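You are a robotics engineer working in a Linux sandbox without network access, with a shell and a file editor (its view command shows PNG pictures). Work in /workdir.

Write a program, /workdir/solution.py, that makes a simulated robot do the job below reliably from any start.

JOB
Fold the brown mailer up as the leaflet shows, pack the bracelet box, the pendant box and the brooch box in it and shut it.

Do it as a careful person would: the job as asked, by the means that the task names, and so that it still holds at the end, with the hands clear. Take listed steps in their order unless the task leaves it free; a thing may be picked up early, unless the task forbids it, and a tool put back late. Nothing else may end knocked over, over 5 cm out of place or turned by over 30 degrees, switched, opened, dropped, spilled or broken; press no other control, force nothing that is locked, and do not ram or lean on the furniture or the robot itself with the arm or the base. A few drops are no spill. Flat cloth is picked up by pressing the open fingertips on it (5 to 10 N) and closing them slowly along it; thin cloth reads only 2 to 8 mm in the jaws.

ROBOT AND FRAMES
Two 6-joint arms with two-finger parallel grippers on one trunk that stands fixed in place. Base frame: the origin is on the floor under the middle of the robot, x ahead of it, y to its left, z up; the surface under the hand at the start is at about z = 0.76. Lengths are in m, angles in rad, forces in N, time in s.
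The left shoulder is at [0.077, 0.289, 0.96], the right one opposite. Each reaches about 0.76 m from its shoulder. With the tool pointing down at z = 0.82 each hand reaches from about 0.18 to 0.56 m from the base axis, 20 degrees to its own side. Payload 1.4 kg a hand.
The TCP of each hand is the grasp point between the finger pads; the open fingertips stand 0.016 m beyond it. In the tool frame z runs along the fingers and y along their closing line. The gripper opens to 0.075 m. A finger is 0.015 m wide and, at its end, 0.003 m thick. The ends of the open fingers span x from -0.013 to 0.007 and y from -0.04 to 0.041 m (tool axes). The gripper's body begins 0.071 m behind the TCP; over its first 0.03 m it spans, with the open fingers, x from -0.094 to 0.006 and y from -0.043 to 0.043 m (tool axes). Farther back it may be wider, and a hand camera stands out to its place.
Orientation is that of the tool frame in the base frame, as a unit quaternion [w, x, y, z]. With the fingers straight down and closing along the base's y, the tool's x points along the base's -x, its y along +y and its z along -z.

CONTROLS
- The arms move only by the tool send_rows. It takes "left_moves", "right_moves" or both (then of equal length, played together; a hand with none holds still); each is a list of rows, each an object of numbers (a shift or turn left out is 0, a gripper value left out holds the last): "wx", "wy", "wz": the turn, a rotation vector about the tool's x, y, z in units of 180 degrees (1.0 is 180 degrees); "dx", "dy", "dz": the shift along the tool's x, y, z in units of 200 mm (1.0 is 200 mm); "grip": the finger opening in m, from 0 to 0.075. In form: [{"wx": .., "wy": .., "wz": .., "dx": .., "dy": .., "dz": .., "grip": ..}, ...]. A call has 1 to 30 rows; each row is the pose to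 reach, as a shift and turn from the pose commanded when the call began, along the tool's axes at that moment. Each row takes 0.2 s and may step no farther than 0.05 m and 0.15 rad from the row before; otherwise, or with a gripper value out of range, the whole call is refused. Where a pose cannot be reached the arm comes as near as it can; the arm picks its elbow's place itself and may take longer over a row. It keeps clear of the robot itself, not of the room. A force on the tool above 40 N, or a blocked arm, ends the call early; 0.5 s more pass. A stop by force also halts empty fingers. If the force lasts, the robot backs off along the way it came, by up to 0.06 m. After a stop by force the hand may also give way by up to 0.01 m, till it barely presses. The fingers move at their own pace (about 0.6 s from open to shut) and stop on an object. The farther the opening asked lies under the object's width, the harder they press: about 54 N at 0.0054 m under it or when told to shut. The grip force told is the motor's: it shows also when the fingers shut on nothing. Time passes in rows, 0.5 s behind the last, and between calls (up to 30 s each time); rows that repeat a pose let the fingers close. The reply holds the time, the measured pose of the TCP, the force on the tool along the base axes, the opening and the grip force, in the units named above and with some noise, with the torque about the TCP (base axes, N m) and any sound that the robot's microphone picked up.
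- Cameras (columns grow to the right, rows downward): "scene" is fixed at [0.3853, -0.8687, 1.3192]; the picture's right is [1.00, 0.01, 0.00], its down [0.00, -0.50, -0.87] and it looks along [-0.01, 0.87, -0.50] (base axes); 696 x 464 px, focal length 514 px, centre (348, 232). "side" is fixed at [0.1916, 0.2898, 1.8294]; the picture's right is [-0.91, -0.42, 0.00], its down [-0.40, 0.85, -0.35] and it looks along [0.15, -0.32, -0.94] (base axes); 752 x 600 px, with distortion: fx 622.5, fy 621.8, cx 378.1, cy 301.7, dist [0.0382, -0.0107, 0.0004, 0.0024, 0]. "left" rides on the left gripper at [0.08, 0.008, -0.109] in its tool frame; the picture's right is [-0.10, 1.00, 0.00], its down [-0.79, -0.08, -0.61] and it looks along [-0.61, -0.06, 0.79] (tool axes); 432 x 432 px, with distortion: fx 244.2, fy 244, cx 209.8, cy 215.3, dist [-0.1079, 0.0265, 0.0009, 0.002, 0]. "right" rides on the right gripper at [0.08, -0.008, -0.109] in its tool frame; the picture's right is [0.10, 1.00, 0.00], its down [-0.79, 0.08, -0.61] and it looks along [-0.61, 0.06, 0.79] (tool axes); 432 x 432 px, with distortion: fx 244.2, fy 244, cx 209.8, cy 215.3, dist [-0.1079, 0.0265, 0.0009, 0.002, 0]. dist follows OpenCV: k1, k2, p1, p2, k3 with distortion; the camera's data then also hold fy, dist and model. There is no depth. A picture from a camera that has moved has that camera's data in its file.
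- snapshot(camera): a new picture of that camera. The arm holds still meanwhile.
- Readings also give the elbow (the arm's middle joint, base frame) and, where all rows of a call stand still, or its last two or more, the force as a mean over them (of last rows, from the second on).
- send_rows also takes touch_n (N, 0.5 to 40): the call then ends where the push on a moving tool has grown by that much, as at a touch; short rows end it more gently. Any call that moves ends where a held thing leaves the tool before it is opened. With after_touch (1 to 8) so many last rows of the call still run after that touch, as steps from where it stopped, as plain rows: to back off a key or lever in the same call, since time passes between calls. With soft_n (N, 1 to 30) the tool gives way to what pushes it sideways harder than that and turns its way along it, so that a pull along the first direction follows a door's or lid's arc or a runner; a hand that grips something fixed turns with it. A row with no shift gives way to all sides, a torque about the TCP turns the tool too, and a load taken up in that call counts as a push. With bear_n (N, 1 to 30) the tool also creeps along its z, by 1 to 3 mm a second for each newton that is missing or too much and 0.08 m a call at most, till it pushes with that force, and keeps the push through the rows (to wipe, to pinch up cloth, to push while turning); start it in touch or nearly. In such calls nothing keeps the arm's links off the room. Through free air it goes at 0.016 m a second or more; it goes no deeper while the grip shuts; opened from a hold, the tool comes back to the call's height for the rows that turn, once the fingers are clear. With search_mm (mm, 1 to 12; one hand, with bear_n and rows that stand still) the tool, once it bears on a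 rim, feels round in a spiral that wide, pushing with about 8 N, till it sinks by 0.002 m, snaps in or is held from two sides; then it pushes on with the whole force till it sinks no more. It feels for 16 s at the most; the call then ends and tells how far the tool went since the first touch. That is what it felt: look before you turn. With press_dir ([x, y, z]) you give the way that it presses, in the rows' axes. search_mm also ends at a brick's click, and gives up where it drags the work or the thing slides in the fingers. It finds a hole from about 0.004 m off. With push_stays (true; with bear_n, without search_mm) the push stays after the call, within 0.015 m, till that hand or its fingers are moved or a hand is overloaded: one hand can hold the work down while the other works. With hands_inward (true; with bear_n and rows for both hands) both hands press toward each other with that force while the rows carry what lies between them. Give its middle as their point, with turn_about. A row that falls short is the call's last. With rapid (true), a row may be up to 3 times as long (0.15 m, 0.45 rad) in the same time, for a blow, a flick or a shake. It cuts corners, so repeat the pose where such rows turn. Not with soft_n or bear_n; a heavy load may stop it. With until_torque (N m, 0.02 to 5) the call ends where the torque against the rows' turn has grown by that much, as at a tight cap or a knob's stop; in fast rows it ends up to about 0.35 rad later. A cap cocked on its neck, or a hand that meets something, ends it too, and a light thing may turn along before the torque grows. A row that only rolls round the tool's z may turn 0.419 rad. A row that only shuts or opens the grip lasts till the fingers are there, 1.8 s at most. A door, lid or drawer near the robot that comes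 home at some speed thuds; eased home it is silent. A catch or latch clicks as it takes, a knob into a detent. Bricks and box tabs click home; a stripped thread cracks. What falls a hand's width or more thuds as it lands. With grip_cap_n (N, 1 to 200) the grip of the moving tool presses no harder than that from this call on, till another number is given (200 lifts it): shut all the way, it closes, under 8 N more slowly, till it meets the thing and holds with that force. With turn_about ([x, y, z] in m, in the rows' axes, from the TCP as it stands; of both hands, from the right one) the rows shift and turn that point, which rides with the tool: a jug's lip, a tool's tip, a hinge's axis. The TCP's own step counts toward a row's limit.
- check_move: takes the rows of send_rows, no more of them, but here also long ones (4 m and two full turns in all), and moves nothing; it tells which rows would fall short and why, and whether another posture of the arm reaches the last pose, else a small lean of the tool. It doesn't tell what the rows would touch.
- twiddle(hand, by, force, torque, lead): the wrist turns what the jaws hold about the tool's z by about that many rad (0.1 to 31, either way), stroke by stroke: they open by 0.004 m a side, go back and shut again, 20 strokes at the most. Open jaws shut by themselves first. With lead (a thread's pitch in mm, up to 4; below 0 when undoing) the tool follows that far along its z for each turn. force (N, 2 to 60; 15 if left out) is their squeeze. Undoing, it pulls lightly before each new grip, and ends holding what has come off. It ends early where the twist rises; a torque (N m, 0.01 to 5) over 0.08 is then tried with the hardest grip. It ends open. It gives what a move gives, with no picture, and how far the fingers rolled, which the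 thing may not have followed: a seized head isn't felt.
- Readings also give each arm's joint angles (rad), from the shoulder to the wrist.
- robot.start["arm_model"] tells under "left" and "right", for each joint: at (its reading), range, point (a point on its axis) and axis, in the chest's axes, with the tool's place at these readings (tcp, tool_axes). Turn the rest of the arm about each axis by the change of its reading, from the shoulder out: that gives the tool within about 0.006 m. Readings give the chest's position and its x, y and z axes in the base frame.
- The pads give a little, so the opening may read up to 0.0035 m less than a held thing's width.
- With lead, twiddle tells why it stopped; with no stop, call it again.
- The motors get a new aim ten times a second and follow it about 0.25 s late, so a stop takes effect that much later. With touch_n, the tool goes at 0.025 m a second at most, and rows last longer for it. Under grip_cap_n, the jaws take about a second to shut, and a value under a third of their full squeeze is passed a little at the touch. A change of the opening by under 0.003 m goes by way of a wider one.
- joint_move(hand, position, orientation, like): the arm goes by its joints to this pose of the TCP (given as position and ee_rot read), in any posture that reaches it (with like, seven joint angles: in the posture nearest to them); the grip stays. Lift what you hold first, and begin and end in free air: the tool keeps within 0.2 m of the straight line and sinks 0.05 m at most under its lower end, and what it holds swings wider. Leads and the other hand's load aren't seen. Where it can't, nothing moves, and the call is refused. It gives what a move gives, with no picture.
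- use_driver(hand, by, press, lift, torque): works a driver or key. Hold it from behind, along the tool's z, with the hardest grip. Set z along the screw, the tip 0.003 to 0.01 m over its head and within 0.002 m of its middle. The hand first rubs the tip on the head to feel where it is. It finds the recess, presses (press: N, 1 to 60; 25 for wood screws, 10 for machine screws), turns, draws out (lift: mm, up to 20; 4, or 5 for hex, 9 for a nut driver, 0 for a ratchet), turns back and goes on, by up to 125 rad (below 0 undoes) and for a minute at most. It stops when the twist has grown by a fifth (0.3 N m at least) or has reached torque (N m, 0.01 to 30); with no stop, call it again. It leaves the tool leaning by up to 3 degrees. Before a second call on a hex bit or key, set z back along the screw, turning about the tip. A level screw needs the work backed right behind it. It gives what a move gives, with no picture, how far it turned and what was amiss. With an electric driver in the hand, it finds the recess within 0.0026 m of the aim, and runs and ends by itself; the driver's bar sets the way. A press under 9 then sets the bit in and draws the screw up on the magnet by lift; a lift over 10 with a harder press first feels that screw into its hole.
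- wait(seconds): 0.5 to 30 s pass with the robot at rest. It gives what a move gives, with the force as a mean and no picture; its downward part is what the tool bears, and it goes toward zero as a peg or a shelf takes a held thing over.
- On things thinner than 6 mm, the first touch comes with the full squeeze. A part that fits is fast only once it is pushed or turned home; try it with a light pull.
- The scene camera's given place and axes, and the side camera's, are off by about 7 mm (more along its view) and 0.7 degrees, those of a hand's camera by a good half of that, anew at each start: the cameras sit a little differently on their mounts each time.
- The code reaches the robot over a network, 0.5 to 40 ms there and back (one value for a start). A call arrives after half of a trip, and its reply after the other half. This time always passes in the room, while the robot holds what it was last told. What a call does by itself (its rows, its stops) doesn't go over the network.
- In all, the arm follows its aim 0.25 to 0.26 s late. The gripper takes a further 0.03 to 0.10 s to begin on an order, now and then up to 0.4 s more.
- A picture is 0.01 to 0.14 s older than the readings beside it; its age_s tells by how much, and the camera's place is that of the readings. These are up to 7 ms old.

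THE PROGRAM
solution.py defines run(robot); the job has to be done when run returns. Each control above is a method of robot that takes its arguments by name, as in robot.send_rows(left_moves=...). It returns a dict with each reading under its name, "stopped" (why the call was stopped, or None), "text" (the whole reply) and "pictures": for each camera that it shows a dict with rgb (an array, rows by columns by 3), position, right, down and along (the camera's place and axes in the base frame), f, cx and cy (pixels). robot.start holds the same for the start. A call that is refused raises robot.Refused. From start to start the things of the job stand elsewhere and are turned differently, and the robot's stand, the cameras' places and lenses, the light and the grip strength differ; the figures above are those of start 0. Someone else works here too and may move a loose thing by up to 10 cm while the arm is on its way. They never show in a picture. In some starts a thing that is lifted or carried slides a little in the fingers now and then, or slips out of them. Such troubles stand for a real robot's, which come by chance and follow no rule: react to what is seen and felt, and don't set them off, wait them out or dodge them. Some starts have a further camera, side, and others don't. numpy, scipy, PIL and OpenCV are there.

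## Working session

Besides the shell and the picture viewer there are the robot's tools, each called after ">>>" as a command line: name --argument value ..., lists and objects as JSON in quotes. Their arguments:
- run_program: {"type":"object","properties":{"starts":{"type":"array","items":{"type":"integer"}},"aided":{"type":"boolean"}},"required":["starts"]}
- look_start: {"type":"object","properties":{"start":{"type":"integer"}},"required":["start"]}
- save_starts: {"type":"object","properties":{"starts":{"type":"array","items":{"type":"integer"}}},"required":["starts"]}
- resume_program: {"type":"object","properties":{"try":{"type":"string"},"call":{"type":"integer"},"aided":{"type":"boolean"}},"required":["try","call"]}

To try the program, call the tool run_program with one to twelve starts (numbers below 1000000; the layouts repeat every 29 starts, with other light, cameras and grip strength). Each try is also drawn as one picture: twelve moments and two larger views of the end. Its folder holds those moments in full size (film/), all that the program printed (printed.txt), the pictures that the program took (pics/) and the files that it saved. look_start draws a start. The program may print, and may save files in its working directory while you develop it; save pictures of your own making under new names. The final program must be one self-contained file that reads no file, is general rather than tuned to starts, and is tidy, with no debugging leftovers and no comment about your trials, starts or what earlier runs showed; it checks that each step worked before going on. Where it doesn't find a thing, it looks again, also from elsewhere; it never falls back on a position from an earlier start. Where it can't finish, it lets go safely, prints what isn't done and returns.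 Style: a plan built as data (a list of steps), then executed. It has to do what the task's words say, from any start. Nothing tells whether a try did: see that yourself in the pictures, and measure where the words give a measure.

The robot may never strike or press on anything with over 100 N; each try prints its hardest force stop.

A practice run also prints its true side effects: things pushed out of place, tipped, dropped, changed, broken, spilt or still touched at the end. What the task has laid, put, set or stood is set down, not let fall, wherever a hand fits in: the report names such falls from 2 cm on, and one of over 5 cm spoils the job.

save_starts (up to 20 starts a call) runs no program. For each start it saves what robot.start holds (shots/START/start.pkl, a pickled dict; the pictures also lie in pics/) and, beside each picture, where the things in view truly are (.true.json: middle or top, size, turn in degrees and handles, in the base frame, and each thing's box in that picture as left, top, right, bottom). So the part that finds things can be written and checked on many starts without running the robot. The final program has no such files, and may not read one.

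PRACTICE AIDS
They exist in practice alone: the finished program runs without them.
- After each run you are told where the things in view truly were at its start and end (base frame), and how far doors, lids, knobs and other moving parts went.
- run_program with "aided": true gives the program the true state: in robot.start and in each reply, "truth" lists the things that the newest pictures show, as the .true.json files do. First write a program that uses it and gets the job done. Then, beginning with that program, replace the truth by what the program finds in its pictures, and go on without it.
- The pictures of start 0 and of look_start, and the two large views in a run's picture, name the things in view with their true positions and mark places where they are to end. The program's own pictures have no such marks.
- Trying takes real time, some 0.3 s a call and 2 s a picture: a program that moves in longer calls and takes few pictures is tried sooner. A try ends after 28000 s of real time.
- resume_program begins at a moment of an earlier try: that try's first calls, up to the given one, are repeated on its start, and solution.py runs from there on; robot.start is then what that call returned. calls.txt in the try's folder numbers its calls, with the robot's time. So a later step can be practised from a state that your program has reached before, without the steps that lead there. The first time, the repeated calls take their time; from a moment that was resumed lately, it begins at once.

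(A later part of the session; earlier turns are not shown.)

>>> run_program --starts '[871,872,873,874,875,876,878,881,884,885,887,889]'

```text
start 871: the program ran to its end; ended at 1031 s after 547 calls; force stops 0; side effects: none; picture: runs/095_start871/film.png
truly, at the start (base frame, m): brown mailer middle [0.326, 0.099, 0.761], turned -75.0 degrees; bracelet box middle [0.277, -0.234, 0.769], turned -69.0 degrees; brown mailer inside top [0.329, 0.1, 0.763], turned -75.0 degrees; pendant box middle [0.542, -0.219, 0.769], turned 166.0 degrees; brooch box middle [0.622, -0.07, 0.769], turned -65.0 degrees; brown mailer right inner wall middle [0.384, -0.114, 0.761], turned to 0.0 degrees (shut 90.0, open 0.0); brown mailer right wall top middle [0.374, -0.077, 0.761], turned to 0.0 degrees (shut 90.0, open 0.0); brown mailer front wall middle [0.227, 0.072, 0.761], turned to 0.0 degrees (shut 90.0, open 0.0); brown mailer right front ear middle [0.264, -0.058, 0.761], turned to -0.0 degrees (shut 90.0, open 0.0); brown mailer right outer wall middle [0.364, -0.04, 0.761], turned to 0.0 degrees (shut 90.0, open 0.0); brown mailer left front ear middle [0.192, 0.202, 0.761], turned to -0.0 degrees (shut 90.0, open 0.0); glue gun trigger middle [0.501, -0.394, 0.813], turned to -0.0 degrees (shut 0.0, open 20.0); brown mailer left outer wall middle [0.287, 0.238, 0.761], turned to 0.0 degrees (shut 90.0, open 0.0); glue gun middle [0.483, -0.375, 0.816], turned 98.0 degrees; glue gun power key middle [0.512, -0.422, 0.826], slid to -0.0 (shut 0.0, open 0.002); brown mailer back wall middle [0.424, 0.126, 0.761], turned to -0.0 degrees (shut 90.0, open 0.0)
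truly, at the end (base frame, m): brown mailer middle [0.417, 0.133, 0.761], turned -90.0 degrees; bracelet box middle [0.458, 0.129, 0.772], turned 88.0 degrees; brown mailer inside top [0.421, 0.133, 0.763], turned -90.0 degrees; pendant box middle [0.394, 0.165, 0.772], turned -89.0 degrees; brooch box middle [0.393, 0.087, 0.772], turned -1.0 degrees; brown mailer left wall top middle [0.418, 0.238, 0.833], turned to 85.0 degrees (shut 90.0, open 0.0); brown mailer right wall top middle [0.416, 0.027, 0.833], turned to 87.8 degrees (shut 90.0, open 0.0); brown mailer left front ear middle [0.38, 0.238, 0.797], turned to 89.6 degrees (shut 90.0, open 0.0); brown mailer left lid wing middle [0.418, 0.226, 0.804], turned to 96.6 degrees (shut 90.0, open 0.0); brown mailer left outer wall middle [0.418, 0.241, 0.797], turned to 89.6 degrees (shut 90.0, open 0.0); brown mailer left inner wall middle [0.418, 0.234, 0.798], turned to 94.4 degrees (shut 90.0, open 0.0); brown mailer right front ear middle [0.378, 0.028, 0.797], turned to 89.6 degrees (shut 90.0, open 0.0); brown mailer right lid wing middle [0.416, 0.039, 0.804], turned to 97.7 degrees (shut 90.0, open 0.0); brown mailer right outer wall middle [0.416, 0.024, 0.797], turned to 89.6 degrees (shut 90.0, open 0.0); brown mailer right inner wall middle [0.416, 0.031, 0.798], turned to 91.6 degrees (shut 90.0, open 0.0); brown mailer left back ear middle [0.453, 0.237, 0.795], turned to 89.6 degrees (shut 90.0, open 0.0)
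truly, parts that move: brown mailer right inner wall turns from 90 (shut) to 0 (open) degrees: 0 at the start, -1.4 to 109.5 on the way, 91.6 at the end; brown mailer right wall top turns from 90 (shut) to 0 (open) degrees: 0 at the start, 0 to 97.5 on the way, 87.8 at the end; brown mailer front wall turns from 90 (shut) to 0 (open) degrees: 0 at the start, 0 to 160.1 on the way, 87.2 at the end; brown mailer right front ear turns from 90 (shut) to 0 (open) degrees: -0 at the start, -74.2 to 154.5 on the way, 89.6 at the end; brown mailer right outer wall turns from 90 (shut) to 0 (open) degrees: 0 at the start, -0.1 to 90.3 on the way, 89.6 at the end; brown mailer left front ear turns from 90 (shut) to 0 (open) degrees: -0 at the start, -74.2 to 166.6 on the way, 89.6 at the end; glue gun trigger turns from 0 (shut) to 20 (open) degrees: -0 at the start, -0 to -0 on the way, -0 at the end; brown mailer left outer wall turns from 90 (shut) to 0 (open) degrees: 0 at the start, -0.1 to 90.5 on the way, 89.6 at the end
Trouble while trying to move the boxes out of the way: the brooch box is no longer where it was.
The mailer is folded, packed and shut.

start 872: the program ran to its end; ended at 1105 s after 563 calls; force stops 0; side effects: none; picture: runs/095_start872/film.png
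truly, at the start (base frame, m): brown mailer middle [0.461, 0.121, 0.761], turned -61.0 degrees; bracelet box middle [0.416, -0.166, 0.769], turned -141.0 degrees; brown mailer inside top [0.465, 0.123, 0.763], turned -61.0 degrees; pendant box middle [0.664, -0.203, 0.769], turned -51.0 degrees; brooch box middle [0.714, -0.074, 0.769], turned 179.0 degrees; brown mailer left front ear middle [0.308, 0.19, 0.761], turned to -0.0 degrees (shut 90.0, open 0.0); brown mailer front wall middle [0.372, 0.071, 0.761], turned to 0.0 degrees (shut 90.0, open 0.0); brown mailer right front ear middle [0.438, -0.046, 0.761], turned to -0.0 degrees (shut 90.0, open 0.0); brown mailer left outer wall middle [0.392, 0.247, 0.761], turned to 0.0 degrees (shut 90.0, open 0.0); brown mailer left wall top middle [0.373, 0.281, 0.761], turned to 0.0 degrees (shut 90.0, open 0.0); brown mailer left inner wall middle [0.354, 0.314, 0.761], turned to 0.0 degrees (shut 90.0, open 0.0); brown mailer left back ear middle [0.484, 0.288, 0.761], turned to 0.0 degrees (shut 90.0, open 0.0); brown mailer right outer wall middle [0.531, -0.005, 0.761], turned to 0.0 degrees (shut 90.0, open 0.0); brown mailer right wall top middle [0.55, -0.039, 0.761], turned to 0.0 degrees (shut 90.0, open 0.0); brown mailer right inner wall middle [0.568, -0.073, 0.761], turned to 0.0 degrees (shut 90.0, open 0.0); brown mailer back wall middle [0.551, 0.17, 0.761], turned to -0.0 degrees (shut 90.0, open 0.0)
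truly, at the end (base frame, m): brown mailer middle [0.42, 0.123, 0.761], turned -90.0 degrees; bracelet box middle [0.463, 0.121, 0.772], turned -90.0 degrees; brown mailer inside top [0.424, 0.123, 0.763], turned -90.0 degrees; pendant box middle [0.397, 0.15, 0.772], turned 92.0 degrees; brooch box middle [0.401, 0.072, 0.772], turned 90.0 degrees; brown mailer left wall top middle [0.419, 0.228, 0.833], turned to 85.8 degrees (shut 90.0, open 0.0); brown mailer right wall top middle [0.42, 0.017, 0.833], turned to 85.0 degrees (shut 90.0, open 0.0); brown mailer left front ear middle [0.381, 0.228, 0.797], turned to 89.6 degrees (shut 90.0, open 0.0); brown mailer left lid wing middle [0.42, 0.217, 0.804], turned to 96.3 degrees (shut 90.0, open 0.0); brown mailer left outer wall middle [0.419, 0.231, 0.797], turned to 89.6 degrees (shut 90.0, open 0.0); brown mailer left inner wall middle [0.419, 0.224, 0.798], turned to 93.6 degrees (shut 90.0, open 0.0); brown mailer right front ear middle [0.382, 0.017, 0.797], turned to 89.6 degrees (shut 90.0, open 0.0); brown mailer right lid wing middle [0.421, 0.029, 0.804], turned to 96.5 degrees (shut 90.0, open 0.0); brown mailer right outer wall middle [0.42, 0.014, 0.797], turned to 89.6 degrees (shut 90.0, open 0.0); brown mailer right inner wall middle [0.42, 0.021, 0.798], turned to 94.4 degrees (shut 90.0, open 0.0); brown mailer left back ear middle [0.455, 0.228, 0.795], turned to 89.6 degrees (shut 90.0, open 0.0)
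truly, parts that move: brown mailer left front ear turns from 90 (shut) to 0 (open) degrees: -0 at the start, -76.4 to 169.9 on the way, 89.6 at the end; brown mailer front wall turns from 90 (shut) to 0 (open) degrees: 0 at the start, 0 to 160.8 on the way, 86.6 at the end; brown mailer right front ear turns from 90 (shut) to 0 (open) degrees: -0 at the start, -76.4 to 154.3 on the way, 89.6 at the end; brown mailer left outer wall turns from 90 (shut) to 0 (open) degrees: 0 at the start, -0.1 to 90.5 on the way, 89.6 at the end; brown mailer left wall top turns from 90 (shut) to 0 (open) degrees: 0 at the start, 0 to 97.8 on the way, 85.8 at the end; brown mailer left inner wall turns from 90 (shut) to 0 (open) degrees: 0 at the start, 0 to 109.9 on the way, 93.6 at the end; brown mailer left back ear turns from 90 (shut) to 0 (open) degrees: 0 at the start, -78.2 to 156.8 on the way, 89.6 at the end; brown mailer right outer wall turns from 90 (shut) to 0 (open) degrees: 0 at the start, -0.1 to 90.3 on the way, 89.6 at the end
The mailer is folded, packed and shut.

start 873: the program ran to its end; ended at 1071 s after 569 calls; force stops 0; side effects: none; picture: runs/095_start873/film.png
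truly, at the start (base frame, m): brown mailer middle [0.369, 0.126, 0.761], turned -90.0 degrees; bracelet box middle [0.253, -0.237, 0.769], turned 164.0 degrees; brown mailer inside top [0.373, 0.126, 0.763], turned -90.0 degrees; pendant box middle [0.504, -0.268, 0.769], turned 0.0 degrees; brooch box middle [0.415, -0.192, 0.769], turned 176.0 degrees; brown mailer front wall middle [0.267, 0.127, 0.761], turned to 0.0 degrees (shut 90.0, open 0.0); brown mailer right inner wall middle [0.368, -0.095, 0.761], turned to 0.0 degrees (shut 90.0, open 0.0); brown mailer right front ear middle [0.268, -0.009, 0.761], turned to -0.0 degrees (shut 90.0, open 0.0); brown mailer left front ear middle [0.268, 0.262, 0.761], turned to -0.0 degrees (shut 90.0, open 0.0); brown mailer right outer wall middle [0.368, -0.018, 0.761], turned to 0.0 degrees (shut 90.0, open 0.0); brown mailer right wall top middle [0.368, -0.057, 0.761], turned to 0.0 degrees (shut 90.0, open 0.0); brown mailer back wall middle [0.471, 0.126, 0.761], turned to -0.0 degrees (shut 90.0, open 0.0); brown mailer left outer wall middle [0.369, 0.27, 0.761], turned to 0.0 degrees (shut 90.0, open 0.0); brown mailer left wall top middle [0.369, 0.309, 0.761], turned to 0.0 degrees (shut 90.0, open 0.0); brown mailer right back ear middle [0.469, -0.009, 0.761], turned to 0.0 degrees (shut 90.0, open 0.0); brown mailer left back ear middle [0.47, 0.261, 0.761], turned to 0.0 degrees (shut 90.0, open 0.0)
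truly, at the end (base frame, m): brown mailer middle [0.427, 0.134, 0.761], turned -88.0 degrees; bracelet box middle [0.465, 0.134, 0.772], turned -90.0 degrees; brown mailer inside top [0.431, 0.134, 0.763], turned -88.0 degrees; pendant box middle [0.402, 0.162, 0.772], turned 93.0 degrees; brooch box middle [0.402, 0.075, 0.772], turned 0.0 degrees; brown mailer left wall top middle [0.424, 0.239, 0.833], turned to 85.7 degrees (shut 90.0, open 0.0); brown mailer right wall top middle [0.431, 0.029, 0.833], turned to 88.5 degrees (shut 90.0, open 0.0); brown mailer left front ear middle [0.386, 0.238, 0.797], turned to 89.6 degrees (shut 90.0, open 0.0); brown mailer left lid wing middle [0.424, 0.228, 0.804], turned to 95.8 degrees (shut 90.0, open 0.0); brown mailer left outer wall middle [0.423, 0.242, 0.797], turned to 89.6 degrees (shut 90.0, open 0.0); brown mailer right front ear middle [0.394, 0.027, 0.797], turned to 89.6 degrees (shut 90.0, open 0.0); brown mailer left inner wall middle [0.424, 0.235, 0.798], turned to 93.7 degrees (shut 90.0, open 0.0); brown mailer right lid wing middle [0.431, 0.04, 0.803], turned to 95.8 degrees (shut 90.0, open 0.0); brown mailer right outer wall middle [0.431, 0.025, 0.797], turned to 89.6 degrees (shut 90.0, open 0.0); brown mailer right inner wall middle [0.431, 0.033, 0.798], turned to 90.9 degrees (shut 90.0, open 0.0); brown mailer left back ear middle [0.459, 0.24, 0.795], turned to 89.6 degrees (shut 90.0, open 0.0)
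truly, parts that move: brown mailer front wall turns from 90 (shut) to 0 (open) degrees: 0 at the start, 0 to 160.4 on the way, 88 at the end; brown mailer right inner wall turns from 90 (shut) to 0 (open) degrees: 0 at the start, -1.2 to 101.8 on the way, 90.9 at the end; brown mailer right front ear turns from 90 (shut) to 0 (open) degrees: -0 at the start, -75.2 to 155.3 on the way, 89.6 at the end; brown mailer left front ear turns from 90 (shut) to 0 (open) degrees: -0 at the start, -75.2 to 159.4 on the way, 89.6 at the end; brown mailer right outer wall turns from 90 (shut) to 0 (open) degrees: 0 at the start, -0.1 to 90.3 on the way, 89.6 at the end; brown mailer right wall top turns from 90 (shut) to 0 (open) degrees: 0 at the start, 0 to 99.4 on the way, 88.5 at the end; brown mailer back wall turns from 90 (shut) to 0 (open) degrees: -0 at the start, -0 to 161.2 on the way, 91.1 at the end; brown mailer left outer wall turns from 90 (shut) to 0 (open) degrees: 0 at the start, -0.1 to 90.4 on the way, 89.6 at the end
The mailer is folded, packed and shut.

start 874: the program ran to its end; ended at 1041 s after 551 calls; force stops 0; side effects: none; picture: runs/095_start874/film.png
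truly, at the start (base frame, m): brown mailer middle [0.279, 0.186, 0.761], turned -91.0 degrees; bracelet box middle [0.299, -0.135, 0.769], turned 169.0 degrees; brown mailer inside top [0.283, 0.186, 0.763], turned -91.0 degrees; pendant box middle [0.472, -0.121, 0.769], turned 177.0 degrees; brooch box middle [0.317, -0.227, 0.769], turned -91.0 degrees; brown mailer right inner wall middle [0.277, -0.036, 0.761], turned to 0.0 degrees (shut 90.0, open 0.0); brown mailer right wall top middle [0.277, 0.003, 0.761], turned to 0.0 degrees (shut 90.0, open 0.0); brown mailer right outer wall middle [0.278, 0.042, 0.761], turned to 0.0 degrees (shut 90.0, open 0.0); brown mailer right back ear middle [0.378, 0.05, 0.761], turned to 0.0 degrees (shut 90.0, open 0.0); brown mailer back wall middle [0.381, 0.185, 0.761], turned to -0.0 degrees (shut 90.0, open 0.0); brown mailer front wall middle [0.177, 0.187, 0.761], turned to 0.0 degrees (shut 90.0, open 0.0); brown mailer right front ear middle [0.177, 0.052, 0.761], turned to -0.0 degrees (shut 90.0, open 0.0); brown mailer right lid wing middle [0.481, 0.06, 0.761], turned to 0.0 degrees (shut 90.0, open 0.0); brown mailer left outer wall middle [0.28, 0.33, 0.761], turned to 0.0 degrees (shut 90.0, open 0.0); brown mailer left back ear middle [0.381, 0.32, 0.761], turned to 0.0 degrees (shut 90.0, open 0.0); brown mailer lid middle [0.481, 0.184, 0.761], turned to -0.0 degrees (shut 90.0, open 0.0)
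truly, at the end (base frame, m): brown mailer middle [0.407, 0.135, 0.761], turned -88.0 degrees; bracelet box middle [0.448, 0.138, 0.772], turned -87.0 degrees; pendant box middle [0.384, 0.162, 0.772], turned -88.0 degrees; brooch box middle [0.383, 0.079, 0.772], turned -88.0 degrees; brown mailer left wall top middle [0.404, 0.24, 0.833], turned to 88.9 degrees (shut 90.0, open 0.0); brown mailer right wall top middle [0.41, 0.03, 0.833], turned to 85.0 degrees (shut 90.0, open 0.0); brown mailer left front ear middle [0.366, 0.239, 0.797], turned to 89.6 degrees (shut 90.0, open 0.0); brown mailer left lid wing middle [0.405, 0.229, 0.804], turned to 97.0 degrees (shut 90.0, open 0.0); brown mailer right front ear middle [0.372, 0.029, 0.797], turned to 89.6 degrees (shut 90.0, open 0.0); brown mailer left outer wall middle [0.404, 0.243, 0.797], turned to 89.6 degrees (shut 90.0, open 0.0); brown mailer left inner wall middle [0.404, 0.236, 0.798], turned to 90.5 degrees (shut 90.0, open 0.0); brown mailer right lid wing middle [0.41, 0.04, 0.804], turned to 94.7 degrees (shut 90.0, open 0.0); brown mailer right outer wall middle [0.41, 0.026, 0.797], turned to 89.6 degrees (shut 90.0, open 0.0); brown mailer right inner wall middle [0.41, 0.034, 0.798], turned to 94.4 degrees (shut 90.0, open 0.0); brown mailer left back ear middle [0.44, 0.241, 0.795], turned to 89.6 degrees (shut 90.0, open 0.0); brown mailer lid middle [0.408, 0.135, 0.831], turned to 90.6 degrees (shut 90.0, open 0.0)
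truly, parts that move: brown mailer right inner wall turns from 90 (shut) to 0 (open) degrees: 0 at the start, -1.2 to 106.9 on the way, 94.4 at the end; brown mailer right wall top turns from 90 (shut) to 0 (open) degrees: 0 at the start, -0.3 to 98.8 on the way, 85 at the end; brown mailer right outer wall turns from 90 (shut) to 0 (open) degrees: 0 at the start, -0.1 to 90.3 on the way, 89.6 at the end; brown mailer right back ear turns from 90 (shut) to 0 (open) degrees: 0 at the start, -77.4 to 161.8 on the way, 89.6 at the end; brown mailer back wall turns from 90 (shut) to 0 (open) degrees: -0 at the start, -0 to 161.1 on the way, 91 at the end; brown mailer front wall turns from 90 (shut) to 0 (open) degrees: 0 at the start, 0 to 157 on the way, 87 at the end; brown mailer right front ear turns from 90 (shut) to 0 (open) degrees: -0 at the start, -64.4 to 152.7 on the way, 89.6 at the end; brown mailer right lid wing turns from 90 (shut) to 0 (open) degrees: 0 at the start, 0 to 169.8 on the way, 94.7 at the end
The mailer is folded, packed and shut.

start 875: the program ran to its end; ended at 1003 s after 526 calls; force stops 0; side effects: none; picture: runs/095_start875/film.png
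truly, at the start (base frame, m): brown mailer middle [0.383, 0.129, 0.761], turned -98.0 degrees; bracelet box middle [0.332, -0.202, 0.769], turned 156.0 degrees; brown mailer inside top [0.387, 0.128, 0.763], turned -98.0 degrees; pendant box middle [0.534, -0.173, 0.769], turned -10.0 degrees; brooch box middle [0.64, -0.115, 0.769], turned -15.0 degrees; brown mailer right inner wall middle [0.352, -0.09, 0.761], turned to 0.0 degrees (shut 90.0, open 0.0); brown mailer right wall top middle [0.357, -0.052, 0.761], turned to 0.0 degrees (shut 90.0, open 0.0); brown mailer right outer wall middle [0.363, -0.014, 0.761], turned to 0.0 degrees (shut 90.0, open 0.0); brown mailer right front ear middle [0.264, 0.009, 0.761], turned to -0.0 degrees (shut 90.0, open 0.0); brown mailer front wall middle [0.282, 0.143, 0.761], turned to 0.0 degrees (shut 90.0, open 0.0); brown mailer right back ear middle [0.464, -0.019, 0.761], turned to 0.0 degrees (shut 90.0, open 0.0); brown mailer left front ear middle [0.302, 0.277, 0.761], turned to -0.0 degrees (shut 90.0, open 0.0); brown mailer left outer wall middle [0.403, 0.272, 0.761], turned to 0.0 degrees (shut 90.0, open 0.0); brown mailer back wall middle [0.484, 0.115, 0.761], turned to -0.0 degrees (shut 90.0, open 0.0); brown mailer right lid wing middle [0.567, -0.022, 0.761], turned to 0.0 degrees (shut 90.0, open 0.0); brown mailer left wall top middle [0.408, 0.31, 0.761], turned to 0.0 degrees (shut 90.0, open 0.0)
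truly, at the end (base frame, m): brown mailer middle [0.406, 0.13, 0.761], turned -86.0 degrees; bracelet box middle [0.447, 0.129, 0.772], turned -86.0 degrees; brown mailer inside top [0.41, 0.13, 0.763], turned -86.0 degrees; pendant box middle [0.379, 0.162, 0.772], turned 95.0 degrees; brooch box middle [0.387, 0.082, 0.772], turned 93.0 degrees; brown mailer left wall top middle [0.399, 0.235, 0.833], turned to 88.1 degrees (shut 90.0, open 0.0); brown mailer right wall top middle [0.413, 0.025, 0.832], turned to 92.9 degrees (shut 90.0, open 0.0); brown mailer left front ear middle [0.36, 0.232, 0.798], turned to 89.6 degrees (shut 90.0, open 0.0); brown mailer left lid wing middle [0.4, 0.224, 0.804], turned to 95.8 degrees (shut 90.0, open 0.0); brown mailer right front ear middle [0.375, 0.022, 0.798], turned to 89.6 degrees (shut 90.0, open 0.0); brown mailer left outer wall middle [0.399, 0.238, 0.797], turned to 89.6 degrees (shut 90.0, open 0.0); brown mailer left inner wall middle [0.399, 0.231, 0.798], turned to 91.3 degrees (shut 90.0, open 0.0); brown mailer right lid wing middle [0.413, 0.036, 0.803], turned to 95.8 degrees (shut 90.0, open 0.0); brown mailer right outer wall middle [0.414, 0.021, 0.797], turned to 89.6 degrees (shut 90.0, open 0.0); brown mailer right inner wall middle [0.413, 0.029, 0.797], turned to 86.5 degrees (shut 90.0, open 0.0); brown mailer left back ear middle [0.434, 0.237, 0.795], turned to 89.6 degrees (shut 90.0, open 0.0)
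truly, parts that move: brown mailer right inner wall turns from 90 (shut) to 0 (open) degrees: 0 at the start, -1.5 to 102.6 on the way, 86.5 at the end; brown mailer right wall top turns from 90 (shut) to 0 (open) degrees: 0 at the start, 0 to 100 on the way, 92.9 at the end; brown mailer right outer wall turns from 90 (shut) to 0 (open) degrees: 0 at the start, -0.1 to 90.3 on the way, 89.6 at the end; brown mailer right front ear turns from 90 (shut) to 0 (open) degrees: -0 at the start, -64 to 153.4 on the way, 89.6 at the end; brown mailer front wall turns from 90 (shut) to 0 (open) degrees: 0 at the start, 0 to 156.8 on the way, 85.8 at the end; brown mailer right back ear turns from 90 (shut) to 0 (open) degrees: 0 at the start, -78.1 to 152.4 on the way, 89.6 at the end; brown mailer left front ear turns from 90 (shut) to 0 (open) degrees: -0 at the start, -58.3 to 154.3 on the way, 89.6 at the end; brown mailer left outer wall turns from 90 (shut) to 0 (open) degrees: 0 at the start, -0.1 to 90.3 on the way, 89.6 at the end
The mailer is folded, packed and shut.

start 876: the program ran to its end; ended at 1060 s after 559 calls; force stops 0; side effects: none; picture: runs/095_start876/film.png
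truly, at the start (base frame, m): brown mailer middle [0.375, 0.072, 0.761], turned -73.0 degrees; bracelet box middle [0.347, -0.279, 0.769], turned -66.0 degrees; brown mailer inside top [0.379, 0.073, 0.763], turned -73.0 degrees; pendant box middle [0.569, -0.27, 0.769], turned -27.0 degrees; brooch box middle [0.655, -0.147, 0.769], turned 137.0 degrees; brown mailer front wall middle [0.277, 0.043, 0.761], turned to 0.0 degrees (shut 90.0, open 0.0); brown mailer left front ear middle [0.24, 0.172, 0.761], turned to -0.0 degrees (shut 90.0, open 0.0); brown mailer left outer wall middle [0.333, 0.21, 0.761], turned to 0.0 degrees (shut 90.0, open 0.0); brown mailer right front ear middle [0.317, -0.086, 0.761], turned to -0.0 degrees (shut 90.0, open 0.0); brown mailer left wall top middle [0.322, 0.247, 0.761], turned to 0.0 degrees (shut 90.0, open 0.0); brown mailer right outer wall middle [0.416, -0.066, 0.761], turned to 0.0 degrees (shut 90.0, open 0.0); brown mailer back wall middle [0.473, 0.101, 0.761], turned to -0.0 degrees (shut 90.0, open 0.0); brown mailer left inner wall middle [0.311, 0.284, 0.761], turned to 0.0 degrees (shut 90.0, open 0.0); brown mailer left back ear middle [0.433, 0.23, 0.761], turned to 0.0 degrees (shut 90.0, open 0.0); brown mailer right wall top middle [0.427, -0.103, 0.761], turned to 0.0 degrees (shut 90.0, open 0.0); earbud case lid middle [0.435, -0.679, 0.788], turned to -0.0 degrees (shut 0.0, open 105.0)
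truly, at the end (base frame, m): brown mailer middle [0.425, 0.135, 0.761], turned -87.0 degrees; bracelet box middle [0.467, 0.131, 0.772], turned 95.0 degrees; brown mailer inside top [0.429, 0.135, 0.763], turned -87.0 degrees; pendant box middle [0.402, 0.162, 0.772], turned 93.0 degrees; brooch box middle [0.406, 0.081, 0.772], turned -87.0 degrees; brown mailer left wall top middle [0.419, 0.24, 0.833], turned to 90.0 degrees (shut 90.0, open 0.0); brown mailer right wall top middle [0.431, 0.03, 0.833], turned to 88.5 degrees (shut 90.0, open 0.0); brown mailer left lid wing middle [0.42, 0.228, 0.804], turned to 96.7 degrees (shut 90.0, open 0.0); brown mailer left front ear middle [0.382, 0.238, 0.797], turned to 89.6 degrees (shut 90.0, open 0.0); brown mailer right front ear middle [0.393, 0.028, 0.797], turned to 89.6 degrees (shut 90.0, open 0.0); brown mailer left outer wall middle [0.419, 0.243, 0.797], turned to 89.6 degrees (shut 90.0, open 0.0); brown mailer right lid wing middle [0.43, 0.04, 0.804], turned to 95.4 degrees (shut 90.0, open 0.0); brown mailer left inner wall middle [0.419, 0.236, 0.797], turned to 89.4 degrees (shut 90.0, open 0.0); brown mailer right outer wall middle [0.431, 0.026, 0.797], turned to 89.6 degrees (shut 90.0, open 0.0); brown mailer right inner wall middle [0.431, 0.033, 0.798], turned to 90.9 degrees (shut 90.0, open 0.0); brown mailer left back ear middle [0.455, 0.242, 0.795], turned to 89.6 degrees (shut 90.0, open 0.0)
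truly, parts that move: brown mailer front wall turns from 90 (shut) to 0 (open) degrees: 0 at the start, 0 to 156.9 on the way, 88 at the end; brown mailer left front ear turns from 90 (shut) to 0 (open) degrees: -0 at the start, -58.7 to 151.5 on the way, 89.6 at the end; brown mailer left outer wall turns from 90 (shut) to 0 (open) degrees: 0 at the start, -0.1 to 90.4 on the way, 89.6 at the end; brown mailer right front ear turns from 90 (shut) to 0 (open) degrees: -0 at the start, -64.1 to 154.8 on the way, 89.6 at the end; brown mailer left wall top turns from 90 (shut) to 0 (open) degrees: 0 at the start, 0 to 99.4 on the way, 90 at the end; brown mailer right outer wall turns from 90 (shut) to 0 (open) degrees: 0 at the start, -0.1 to 90.3 on the way, 89.6 at the end; brown mailer back wall turns from 90 (shut) to 0 (open) degrees: -0 at the start, -0 to 161.1 on the way, 91.1 at the end; brown mailer left inner wall turns from 90 (shut) to 0 (open) degrees: 0 at the start, -1.1 to 102.4 on the way, 89.4 at the end
The mailer is folded, packed and shut.

start 878: the program ran to its end; ended at 1074 s after 566 calls; force stops 1, the hardest at 40 N; side effects: none; picture: runs/095_start878/film.png
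truly, at the start (base frame, m): brown mailer middle [0.359, 0.173, 0.761], turned -84.0 degrees; bracelet box middle [0.369, -0.268, 0.769], turned -116.0 degrees; brown mailer inside top [0.363, 0.173, 0.763], turned -84.0 degrees; pendant box middle [0.484, -0.264, 0.769], turned -85.0 degrees; brooch box middle [0.666, -0.13, 0.769], turned -105.0 degrees; brown mailer front wall middle [0.258, 0.162, 0.761], turned to 0.0 degrees (shut 90.0, open 0.0); brown mailer right front ear middle [0.273, 0.028, 0.761], turned to -0.0 degrees (shut 90.0, open 0.0); brown mailer right inner wall middle [0.382, -0.047, 0.761], turned to 0.0 degrees (shut 90.0, open 0.0); brown mailer right outer wall middle [0.374, 0.029, 0.761], turned to 0.0 degrees (shut 90.0, open 0.0); brown mailer right wall top middle [0.378, -0.009, 0.761], turned to 0.0 degrees (shut 90.0, open 0.0); brown mailer left front ear middle [0.245, 0.296, 0.761], turned to -0.0 degrees (shut 90.0, open 0.0); brown mailer right back ear middle [0.473, 0.049, 0.761], turned to 0.0 degrees (shut 90.0, open 0.0); brown mailer back wall middle [0.461, 0.183, 0.761], turned to -0.0 degrees (shut 90.0, open 0.0); brown mailer left outer wall middle [0.344, 0.316, 0.761], turned to 0.0 degrees (shut 90.0, open 0.0); brown mailer left wall top middle [0.34, 0.354, 0.761], turned to 0.0 degrees (shut 90.0, open 0.0); glue gun trigger middle [0.551, -0.444, 0.813], turned to -0.0 degrees (shut 0.0, open 20.0)
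truly, at the end (base frame, m): brown mailer middle [0.407, 0.131, 0.761], turned -88.0 degrees; bracelet box middle [0.451, 0.133, 0.772], turned -88.0 degrees; brown mailer inside top [0.411, 0.131, 0.763], turned -88.0 degrees; pendant box middle [0.387, 0.16, 0.772], turned 92.0 degrees; brooch box middle [0.387, 0.087, 0.772], turned 3.0 degrees; brown mailer left wall top middle [0.404, 0.236, 0.833], turned to 87.2 degrees (shut 90.0, open 0.0); brown mailer right wall top middle [0.411, 0.026, 0.832], turned to 92.2 degrees (shut 90.0, open 0.0); brown mailer left front ear middle [0.366, 0.235, 0.797], turned to 89.6 degrees (shut 90.0, open 0.0); brown mailer left lid wing middle [0.404, 0.225, 0.804], turned to 96.3 degrees (shut 90.0, open 0.0); brown mailer left outer wall middle [0.404, 0.24, 0.797], turned to 89.6 degrees (shut 90.0, open 0.0); brown mailer left inner wall middle [0.404, 0.232, 0.798], turned to 92.3 degrees (shut 90.0, open 0.0); brown mailer right front ear middle [0.373, 0.025, 0.797], turned to 89.6 degrees (shut 90.0, open 0.0); brown mailer right lid wing middle [0.411, 0.037, 0.803], turned to 95.6 degrees (shut 90.0, open 0.0); brown mailer right outer wall middle [0.411, 0.023, 0.797], turned to 89.6 degrees (shut 90.0, open 0.0); brown mailer right inner wall middle [0.411, 0.03, 0.797], turned to 87.2 degrees (shut 90.0, open 0.0); brown mailer left back ear middle [0.439, 0.237, 0.795], turned to 89.6 degrees (shut 90.0, open 0.0)
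truly, parts that move: brown mailer front wall turns from 90 (shut) to 0 (open) degrees: 0 at the start, 0 to 157 on the way, 87.4 at the end; brown mailer right front ear turns from 90 (shut) to 0 (open) degrees: -0 at the start, -64.7 to 154.5 on the way, 89.6 at the end; brown mailer right inner wall turns from 90 (shut) to 0 (open) degrees: 0 at the start, -1.4 to 105.3 on the way, 87.2 at the end; brown mailer right outer wall turns from 90 (shut) to 0 (open) degrees: 0 at the start, -0.1 to 90.4 on the way, 89.6 at the end; brown mailer right wall top turns from 90 (shut) to 0 (open) degrees: 0 at the start, -0.1 to 99.8 on the way, 92.2 at the end; brown mailer left front ear turns from 90 (shut) to 0 (open) degrees: -0 at the start, -59.3 to 154.3 on the way, 89.6 at the end; brown mailer right back ear turns from 90 (shut) to 0 (open) degrees: 0 at the start, -78 to 157.4 on the way, 89.6 at the end; brown mailer back wall turns from 90 (shut) to 0 (open) degrees: -0 at the start, -0 to 161.2 on the way, 91.1 at the end
Trouble while trying to roll the left side in: an arm was stopped: stopped in row 4 (left hand): the force on the tool passed its limit at 40 N (the readings are from after the stop); the commanded pose is now the measured one.
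The mailer is folded, packed and shut.

start 881: the program ran to its end; ended at 1076 s after 550 calls; force stops 0; side effects: none; picture: runs/095_start881/film.png
truly, at the start (base frame, m): brown mailer middle [0.388, 0.13, 0.761], turned -93.0 degrees; bracelet box middle [0.313, -0.217, 0.769], turned -14.0 degrees; brown mailer inside top [0.392, 0.13, 0.763], turned -93.0 degrees; pendant box middle [0.56, -0.208, 0.769], turned 164.0 degrees; brooch box middle [0.514, -0.111, 0.769], turned 17.0 degrees; brown mailer right inner wall middle [0.378, -0.091, 0.761], turned to 0.0 degrees (shut 90.0, open 0.0); brown mailer front wall middle [0.287, 0.135, 0.761], turned to 0.0 degrees (shut 90.0, open 0.0); brown mailer right front ear middle [0.281, 0.0, 0.761], turned to -0.0 degrees (shut 90.0, open 0.0); brown mailer right wall top middle [0.38, -0.052, 0.761], turned to 0.0 degrees (shut 90.0, open 0.0); brown mailer right outer wall middle [0.381, -0.014, 0.761], turned to 0.0 degrees (shut 90.0, open 0.0); brown mailer right back ear middle [0.482, -0.01, 0.761], turned to 0.0 degrees (shut 90.0, open 0.0); brown mailer left front ear middle [0.294, 0.27, 0.761], turned to -0.0 degrees (shut 90.0, open 0.0); brown mailer back wall middle [0.49, 0.125, 0.761], turned to -0.0 degrees (shut 90.0, open 0.0); glue gun trigger middle [0.501, -0.444, 0.813], turned to -0.0 degrees (shut 0.0, open 20.0); brown mailer left outer wall middle [0.395, 0.274, 0.761], turned to 0.0 degrees (shut 90.0, open 0.0); glue gun middle [0.483, -0.425, 0.816], turned 98.0 degrees
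truly, at the end (base frame, m): brown mailer middle [0.412, 0.134, 0.761], turned -88.0 degrees; bracelet box middle [0.456, 0.133, 0.772], turned 92.0 degrees; brown mailer inside top [0.416, 0.134, 0.763], turned -88.0 degrees; pendant box middle [0.39, 0.164, 0.772], turned -88.0 degrees; brooch box middle [0.39, 0.079, 0.772], turned 3.0 degrees; brown mailer left wall top middle [0.409, 0.239, 0.833], turned to 86.9 degrees (shut 90.0, open 0.0); brown mailer right wall top middle [0.416, 0.029, 0.832], turned to 91.6 degrees (shut 90.0, open 0.0); brown mailer left front ear middle [0.37, 0.238, 0.797], turned to 89.6 degrees (shut 90.0, open 0.0); brown mailer left lid wing middle [0.409, 0.228, 0.804], turned to 96.3 degrees (shut 90.0, open 0.0); brown mailer left outer wall middle [0.408, 0.243, 0.797], turned to 89.6 degrees (shut 90.0, open 0.0); brown mailer left inner wall middle [0.409, 0.235, 0.798], turned to 92.5 degrees (shut 90.0, open 0.0); brown mailer right front ear middle [0.378, 0.028, 0.797], turned to 89.6 degrees (shut 90.0, open 0.0); brown mailer right lid wing middle [0.416, 0.04, 0.804], turned to 96.1 degrees (shut 90.0, open 0.0); brown mailer right outer wall middle [0.416, 0.026, 0.797], turned to 89.6 degrees (shut 90.0, open 0.0); brown mailer right inner wall middle [0.416, 0.033, 0.797], turned to 87.8 degrees (shut 90.0, open 0.0); brown mailer left back ear middle [0.444, 0.24, 0.795], turned to 89.6 degrees (shut 90.0, open 0.0)
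truly, parts that move: brown mailer right inner wall turns from 90 (shut) to 0 (open) degrees: 0 at the start, -1.5 to 109.3 on the way, 87.8 at the end; brown mailer front wall turns from 90 (shut) to 0 (open) degrees: 0 at the start, 0 to 156.9 on the way, 87 at the end; brown mailer right front ear turns from 90 (shut) to 0 (open) degrees: -0 at the start, -64.3 to 152.7 on the way, 89.6 at the end; brown mailer right wall top turns from 90 (shut) to 0 (open) degrees: 0 at the start, 0 to 100 on the way, 91.6 at the end; brown mailer right outer wall turns from 90 (shut) to 0 (open) degrees: 0 at the start, -0.1 to 90.3 on the way, 89.6 at the end; brown mailer right back ear turns from 90 (shut) to 0 (open) degrees: 0 at the start, -77.7 to 157 on the way, 89.6 at the end; brown mailer left front ear turns from 90 (shut) to 0 (open) degrees: -0 at the start, -57.9 to 158.4 on the way, 89.6 at the end; brown mailer back wall turns from 90 (shut) to 0 (open) degrees: -0 at the start, -0 to 161.1 on the way, 91.1 at the end
Trouble while trying to raise the front wall: the front wall slipped off the finger.
The mailer is folded, packed and shut.

start 884: the program ran to its end; ended at 1030 s after 591 calls; force stops 0; side effects: none; picture: runs/095_start884/film.png
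truly, at the start (base frame, m): brown mailer middle [0.409, 0.1, 0.761], turned -107.0 degrees; bracelet box middle [0.433, -0.267, 0.769], turned -108.0 degrees; brown mailer inside top [0.413, 0.098, 0.763], turned -107.0 degrees; pendant box middle [0.613, -0.197, 0.769], turned 84.0 degrees; brooch box middle [0.736, -0.108, 0.769], turned 119.0 degrees; brown mailer front wall middle [0.311, 0.129, 0.761], turned to 0.0 degrees (shut 90.0, open 0.0); brown mailer right inner wall middle [0.345, -0.112, 0.761], turned to 0.0 degrees (shut 90.0, open 0.0); brown mailer right front ear middle [0.273, -0.001, 0.761], turned to -0.0 degrees (shut 90.0, open 0.0); brown mailer right wall top middle [0.356, -0.075, 0.761], turned to 0.0 degrees (shut 90.0, open 0.0); brown mailer left front ear middle [0.351, 0.258, 0.761], turned to -0.0 degrees (shut 90.0, open 0.0); brown mailer right outer wall middle [0.367, -0.038, 0.761], turned to 0.0 degrees (shut 90.0, open 0.0); brown mailer left outer wall middle [0.45, 0.237, 0.761], turned to 0.0 degrees (shut 90.0, open 0.0); brown mailer back wall middle [0.507, 0.07, 0.761], turned to -0.0 degrees (shut 90.0, open 0.0); brown mailer right back ear middle [0.466, -0.059, 0.761], turned to 0.0 degrees (shut 90.0, open 0.0); brown mailer left wall top middle [0.462, 0.275, 0.761], turned to 0.0 degrees (shut 90.0, open 0.0); brown mailer left back ear middle [0.544, 0.2, 0.761], turned to 0.0 degrees (shut 90.0, open 0.0)
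truly, at the end (base frame, m): brown mailer middle [0.416, 0.121, 0.761], turned -90.0 degrees; bracelet box middle [0.475, -0.091, 0.781], turned -67.0 degrees; brown mailer inside top [0.42, 0.121, 0.763], turned -90.0 degrees; pendant box middle [0.613, -0.197, 0.769], turned 84.0 degrees; brooch box middle [0.736, -0.108, 0.769], turned 119.0 degrees; brown mailer right lid wing middle [0.519, -0.002, 0.891], turned to -1.4 degrees (shut 90.0, open 0.0); brown mailer left wall top middle [0.415, 0.227, 0.833], turned to 87.6 degrees (shut 90.0, open 0.0); brown mailer left lid wing middle [0.515, 0.246, 0.892], turned to 5.0 degrees (shut 90.0, open 0.0); brown mailer right wall top middle [0.416, 0.016, 0.832], turned to 91.6 degrees (shut 90.0, open 0.0); brown mailer left front ear middle [0.379, 0.226, 0.796], turned to 89.6 degrees (shut 90.0, open 0.0); brown mailer left outer wall middle [0.415, 0.23, 0.797], turned to 89.6 degrees (shut 90.0, open 0.0); brown mailer left inner wall middle [0.415, 0.223, 0.798], turned to 91.8 degrees (shut 90.0, open 0.0); brown mailer left back ear middle [0.454, 0.227, 0.798], turned to 89.6 degrees (shut 90.0, open 0.0); brown mailer right outer wall middle [0.416, 0.013, 0.797], turned to 89.6 degrees (shut 90.0, open 0.0); brown mailer right inner wall middle [0.416, 0.02, 0.797], turned to 87.9 degrees (shut 90.0, open 0.0); brown mailer tuck flap middle [0.561, 0.122, 0.976], turned to -0.0 degrees (shut 90.0, open 0.0)
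truly, parts that move: brown mailer front wall turns from 90 (shut) to 0 (open) degrees: 0 at the start, 0 to 160.1 on the way, 89.8 at the end; brown mailer right inner wall turns from 90 (shut) to 0 (open) degrees: 0 at the start, -1.4 to 110.2 on the way, 87.9 at the end; brown mailer right front ear turns from 90 (shut) to 0 (open) degrees: -0 at the start, -74.2 to 153.7 on the way, 89.6 at the end; brown mailer right wall top turns from 90 (shut) to 0 (open) degrees: 0 at the start, 0 to 99.7 on the way, 91.6 at the end; brown mailer left front ear turns from 90 (shut) to 0 (open) degrees: -0 at the start, -74.2 to 170.4 on the way, 89.6 at the end; brown mailer right outer wall turns from 90 (shut) to 0 (open) degrees: 0 at the start, -0.1 to 90.3 on the way, 89.6 at the end; brown mailer left outer wall turns from 90 (shut) to 0 (open) degrees: 0 at the start, -0.1 to 90.5 on the way, 89.6 at the end; brown mailer back wall turns from 90 (shut) to 0 (open) degrees: -0 at the start, -0 to 161 on the way, 86 at the end
Trouble while trying to move the boxes out of the way: an arm was stopped: stopped in row 4 (right hand): the held thing left the tool; the commanded pose is now the measured one.
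Trouble while trying to pack the bracelet box: an arm was stopped: stopped in row 13 (right hand): the held thing left the tool; the commanded pose is now the measured one.
Trouble while trying to pack the bracelet box: the bracelet box is no longer where it was.
Trouble while trying to pack the bracelet box: the bracelet box is no longer where it was.
Trouble while trying to pack the bracelet box: the bracelet box is no longer where it was.
Trouble while trying to pack the bracelet box: the bracelet box is no longer where it was.
Trouble while trying to pack the bracelet box: the bracelet box is no longer where it was.
Trouble while trying to pack the bracelet box: the bracelet box is no longer where it was.
Trouble while trying to pack the bracelet box: the bracelet box is no longer where it was.
Trouble while trying to pack the bracelet box: the bracelet box is no longer where it was.
Giving up: could not pack the bracelet box.
Not done: pack the bracelet box; pack the pendant box; pack the brooch box; fold the tuck flap; fold the right lid wing; fold the left lid wing; shut the lid

start 885: the program ran to its end; ended at 1362 s after 705 calls; force stops 0; side effects: none; picture: runs/095_start885/film.png
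truly, at the start (base frame, m): brown mailer middle [0.347, 0.391, 0.761], turned -16.0 degrees; bracelet box middle [0.42, 0.087, 0.769], turned -58.0 degrees; brown mailer inside top [0.348, 0.395, 0.763], turned -16.0 degrees; pendant box middle [0.633, 0.147, 0.769], turned -82.0 degrees; brooch box middle [0.61, 0.493, 0.769], turned -153.0 degrees; brown mailer front wall middle [0.319, 0.293, 0.761], turned to 0.0 degrees (shut 90.0, open 0.0); brown mailer left front ear middle [0.19, 0.332, 0.761], turned to -0.0 degrees (shut 90.0, open 0.0); brown mailer left outer wall middle [0.209, 0.431, 0.761], turned to 0.0 degrees (shut 90.0, open 0.0); brown mailer left wall top middle [0.172, 0.442, 0.761], turned to 0.0 degrees (shut 90.0, open 0.0); brown mailer right front ear middle [0.449, 0.256, 0.761], turned to -0.0 degrees (shut 90.0, open 0.0); brown mailer left inner wall middle [0.135, 0.453, 0.761], turned to 0.0 degrees (shut 90.0, open 0.0); brown mailer back wall middle [0.376, 0.489, 0.761], turned to -0.0 degrees (shut 90.0, open 0.0); brown mailer left back ear middle [0.246, 0.525, 0.761], turned to 0.0 degrees (shut 90.0, open 0.0); brown mailer right outer wall middle [0.486, 0.35, 0.761], turned to 0.0 degrees (shut 90.0, open 0.0); brown mailer right wall top middle [0.523, 0.34, 0.761], turned to 0.0 degrees (shut 90.0, open 0.0); brown mailer right back ear middle [0.505, 0.45, 0.761], turned to 0.0 degrees (shut 90.0, open 0.0)
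truly, at the end (base frame, m): brown mailer middle [0.418, 0.142, 0.761], turned -87.0 degrees; bracelet box middle [0.459, 0.137, 0.772], turned -85.0 degrees; brown mailer inside top [0.422, 0.142, 0.763], turned -87.0 degrees; pendant box middle [0.394, 0.169, 0.772], turned 92.0 degrees; brooch box middle [0.394, 0.099, 0.772], turned 94.0 degrees; brown mailer left wall top middle [0.412, 0.247, 0.833], turned to 85.4 degrees (shut 90.0, open 0.0); brown mailer right wall top middle [0.425, 0.037, 0.833], turned to 84.8 degrees (shut 90.0, open 0.0); brown mailer left front ear middle [0.374, 0.244, 0.797], turned to 89.6 degrees (shut 90.0, open 0.0); brown mailer left lid wing middle [0.413, 0.236, 0.803], turned to 94.9 degrees (shut 90.0, open 0.0); brown mailer left outer wall middle [0.412, 0.25, 0.797], turned to 89.6 degrees (shut 90.0, open 0.0); brown mailer right front ear middle [0.387, 0.034, 0.797], turned to 89.6 degrees (shut 90.0, open 0.0); brown mailer left inner wall middle [0.412, 0.243, 0.798], turned to 94.0 degrees (shut 90.0, open 0.0); brown mailer right lid wing middle [0.424, 0.047, 0.803], turned to 95.7 degrees (shut 90.0, open 0.0); brown mailer right outer wall middle [0.425, 0.033, 0.797], turned to 89.6 degrees (shut 90.0, open 0.0); brown mailer right inner wall middle [0.424, 0.04, 0.798], turned to 94.6 degrees (shut 90.0, open 0.0); brown mailer left back ear middle [0.448, 0.249, 0.795], turned to 89.6 degrees (shut 90.0, open 0.0)
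truly, parts that move: brown mailer front wall turns from 90 (shut) to 0 (open) degrees: 0 at the start, 0 to 157.4 on the way, 87.9 at the end; brown mailer left front ear turns from 90 (shut) to 0 (open) degrees: -0 at the start, -58.8 to 149.1 on the way, 89.6 at the end; brown mailer left outer wall turns from 90 (shut) to 0 (open) degrees: 0 at the start, -0.1 to 90.4 on the way, 89.6 at the end; brown mailer left wall top turns from 90 (shut) to 0 (open) degrees: 0 at the start, -0.4 to 100.1 on the way, 85.4 at the end; brown mailer right front ear turns from 90 (shut) to 0 (open) degrees: -0 at the start, -65.8 to 151.6 on the way, 89.6 at the end; brown mailer left inner wall turns from 90 (shut) to 0 (open) degrees: 0 at the start, -1.4 to 110.2 on the way, 94 at the end; brown mailer back wall turns from 90 (shut) to 0 (open) degrees: -0 at the start, -0 to 160.9 on the way, 91.1 at the end; brown mailer left back ear turns from 90 (shut) to 0 (open) degrees: 0 at the start, -76.8 to 165.2 on the way, 89.6 at the end
Trouble while trying to pack the pendant box: the pendant box is no longer where it was.
The mailer is folded, packed and shut.

start 887: the program ran to its end; ended at 1036 s after 556 calls; force stops 0; side effects: none; picture: runs/095_start887/film.png
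truly, at the start (base frame, m): brown mailer middle [0.423, 0.232, 0.761], turned -102.0 degrees; bracelet box middle [0.359, -0.227, 0.769], turned -11.0 degrees; brown mailer inside top [0.427, 0.231, 0.763], turned -102.0 degrees; pendant box middle [0.516, -0.091, 0.769], turned 2.0 degrees; brooch box middle [0.612, -0.141, 0.769], turned 0.0 degrees; brown mailer right front ear middle [0.297, 0.12, 0.761], turned to -0.0 degrees (shut 90.0, open 0.0); brown mailer right outer wall middle [0.394, 0.091, 0.761], turned to 0.0 degrees (shut 90.0, open 0.0); brown mailer right wall top middle [0.386, 0.053, 0.761], turned to 0.0 degrees (shut 90.0, open 0.0); brown mailer right inner wall middle [0.379, 0.016, 0.761], turned to 0.0 degrees (shut 90.0, open 0.0); brown mailer front wall middle [0.323, 0.253, 0.761], turned to 0.0 degrees (shut 90.0, open 0.0); earbud case lid middle [0.435, -0.579, 0.788], turned to -0.0 degrees (shut 0.0, open 105.0); phone middle [0.418, -0.573, 0.765], turned -144.0 degrees; brown mailer right back ear middle [0.495, 0.08, 0.761], turned to 0.0 degrees (shut 90.0, open 0.0); earbud case middle [0.436, -0.58, 0.776], turned -105.0 degrees; brown mailer back wall middle [0.523, 0.212, 0.761], turned to -0.0 degrees (shut 90.0, open 0.0); glue gun trigger middle [0.551, -0.394, 0.813], turned to -0.0 degrees (shut 0.0, open 20.0)
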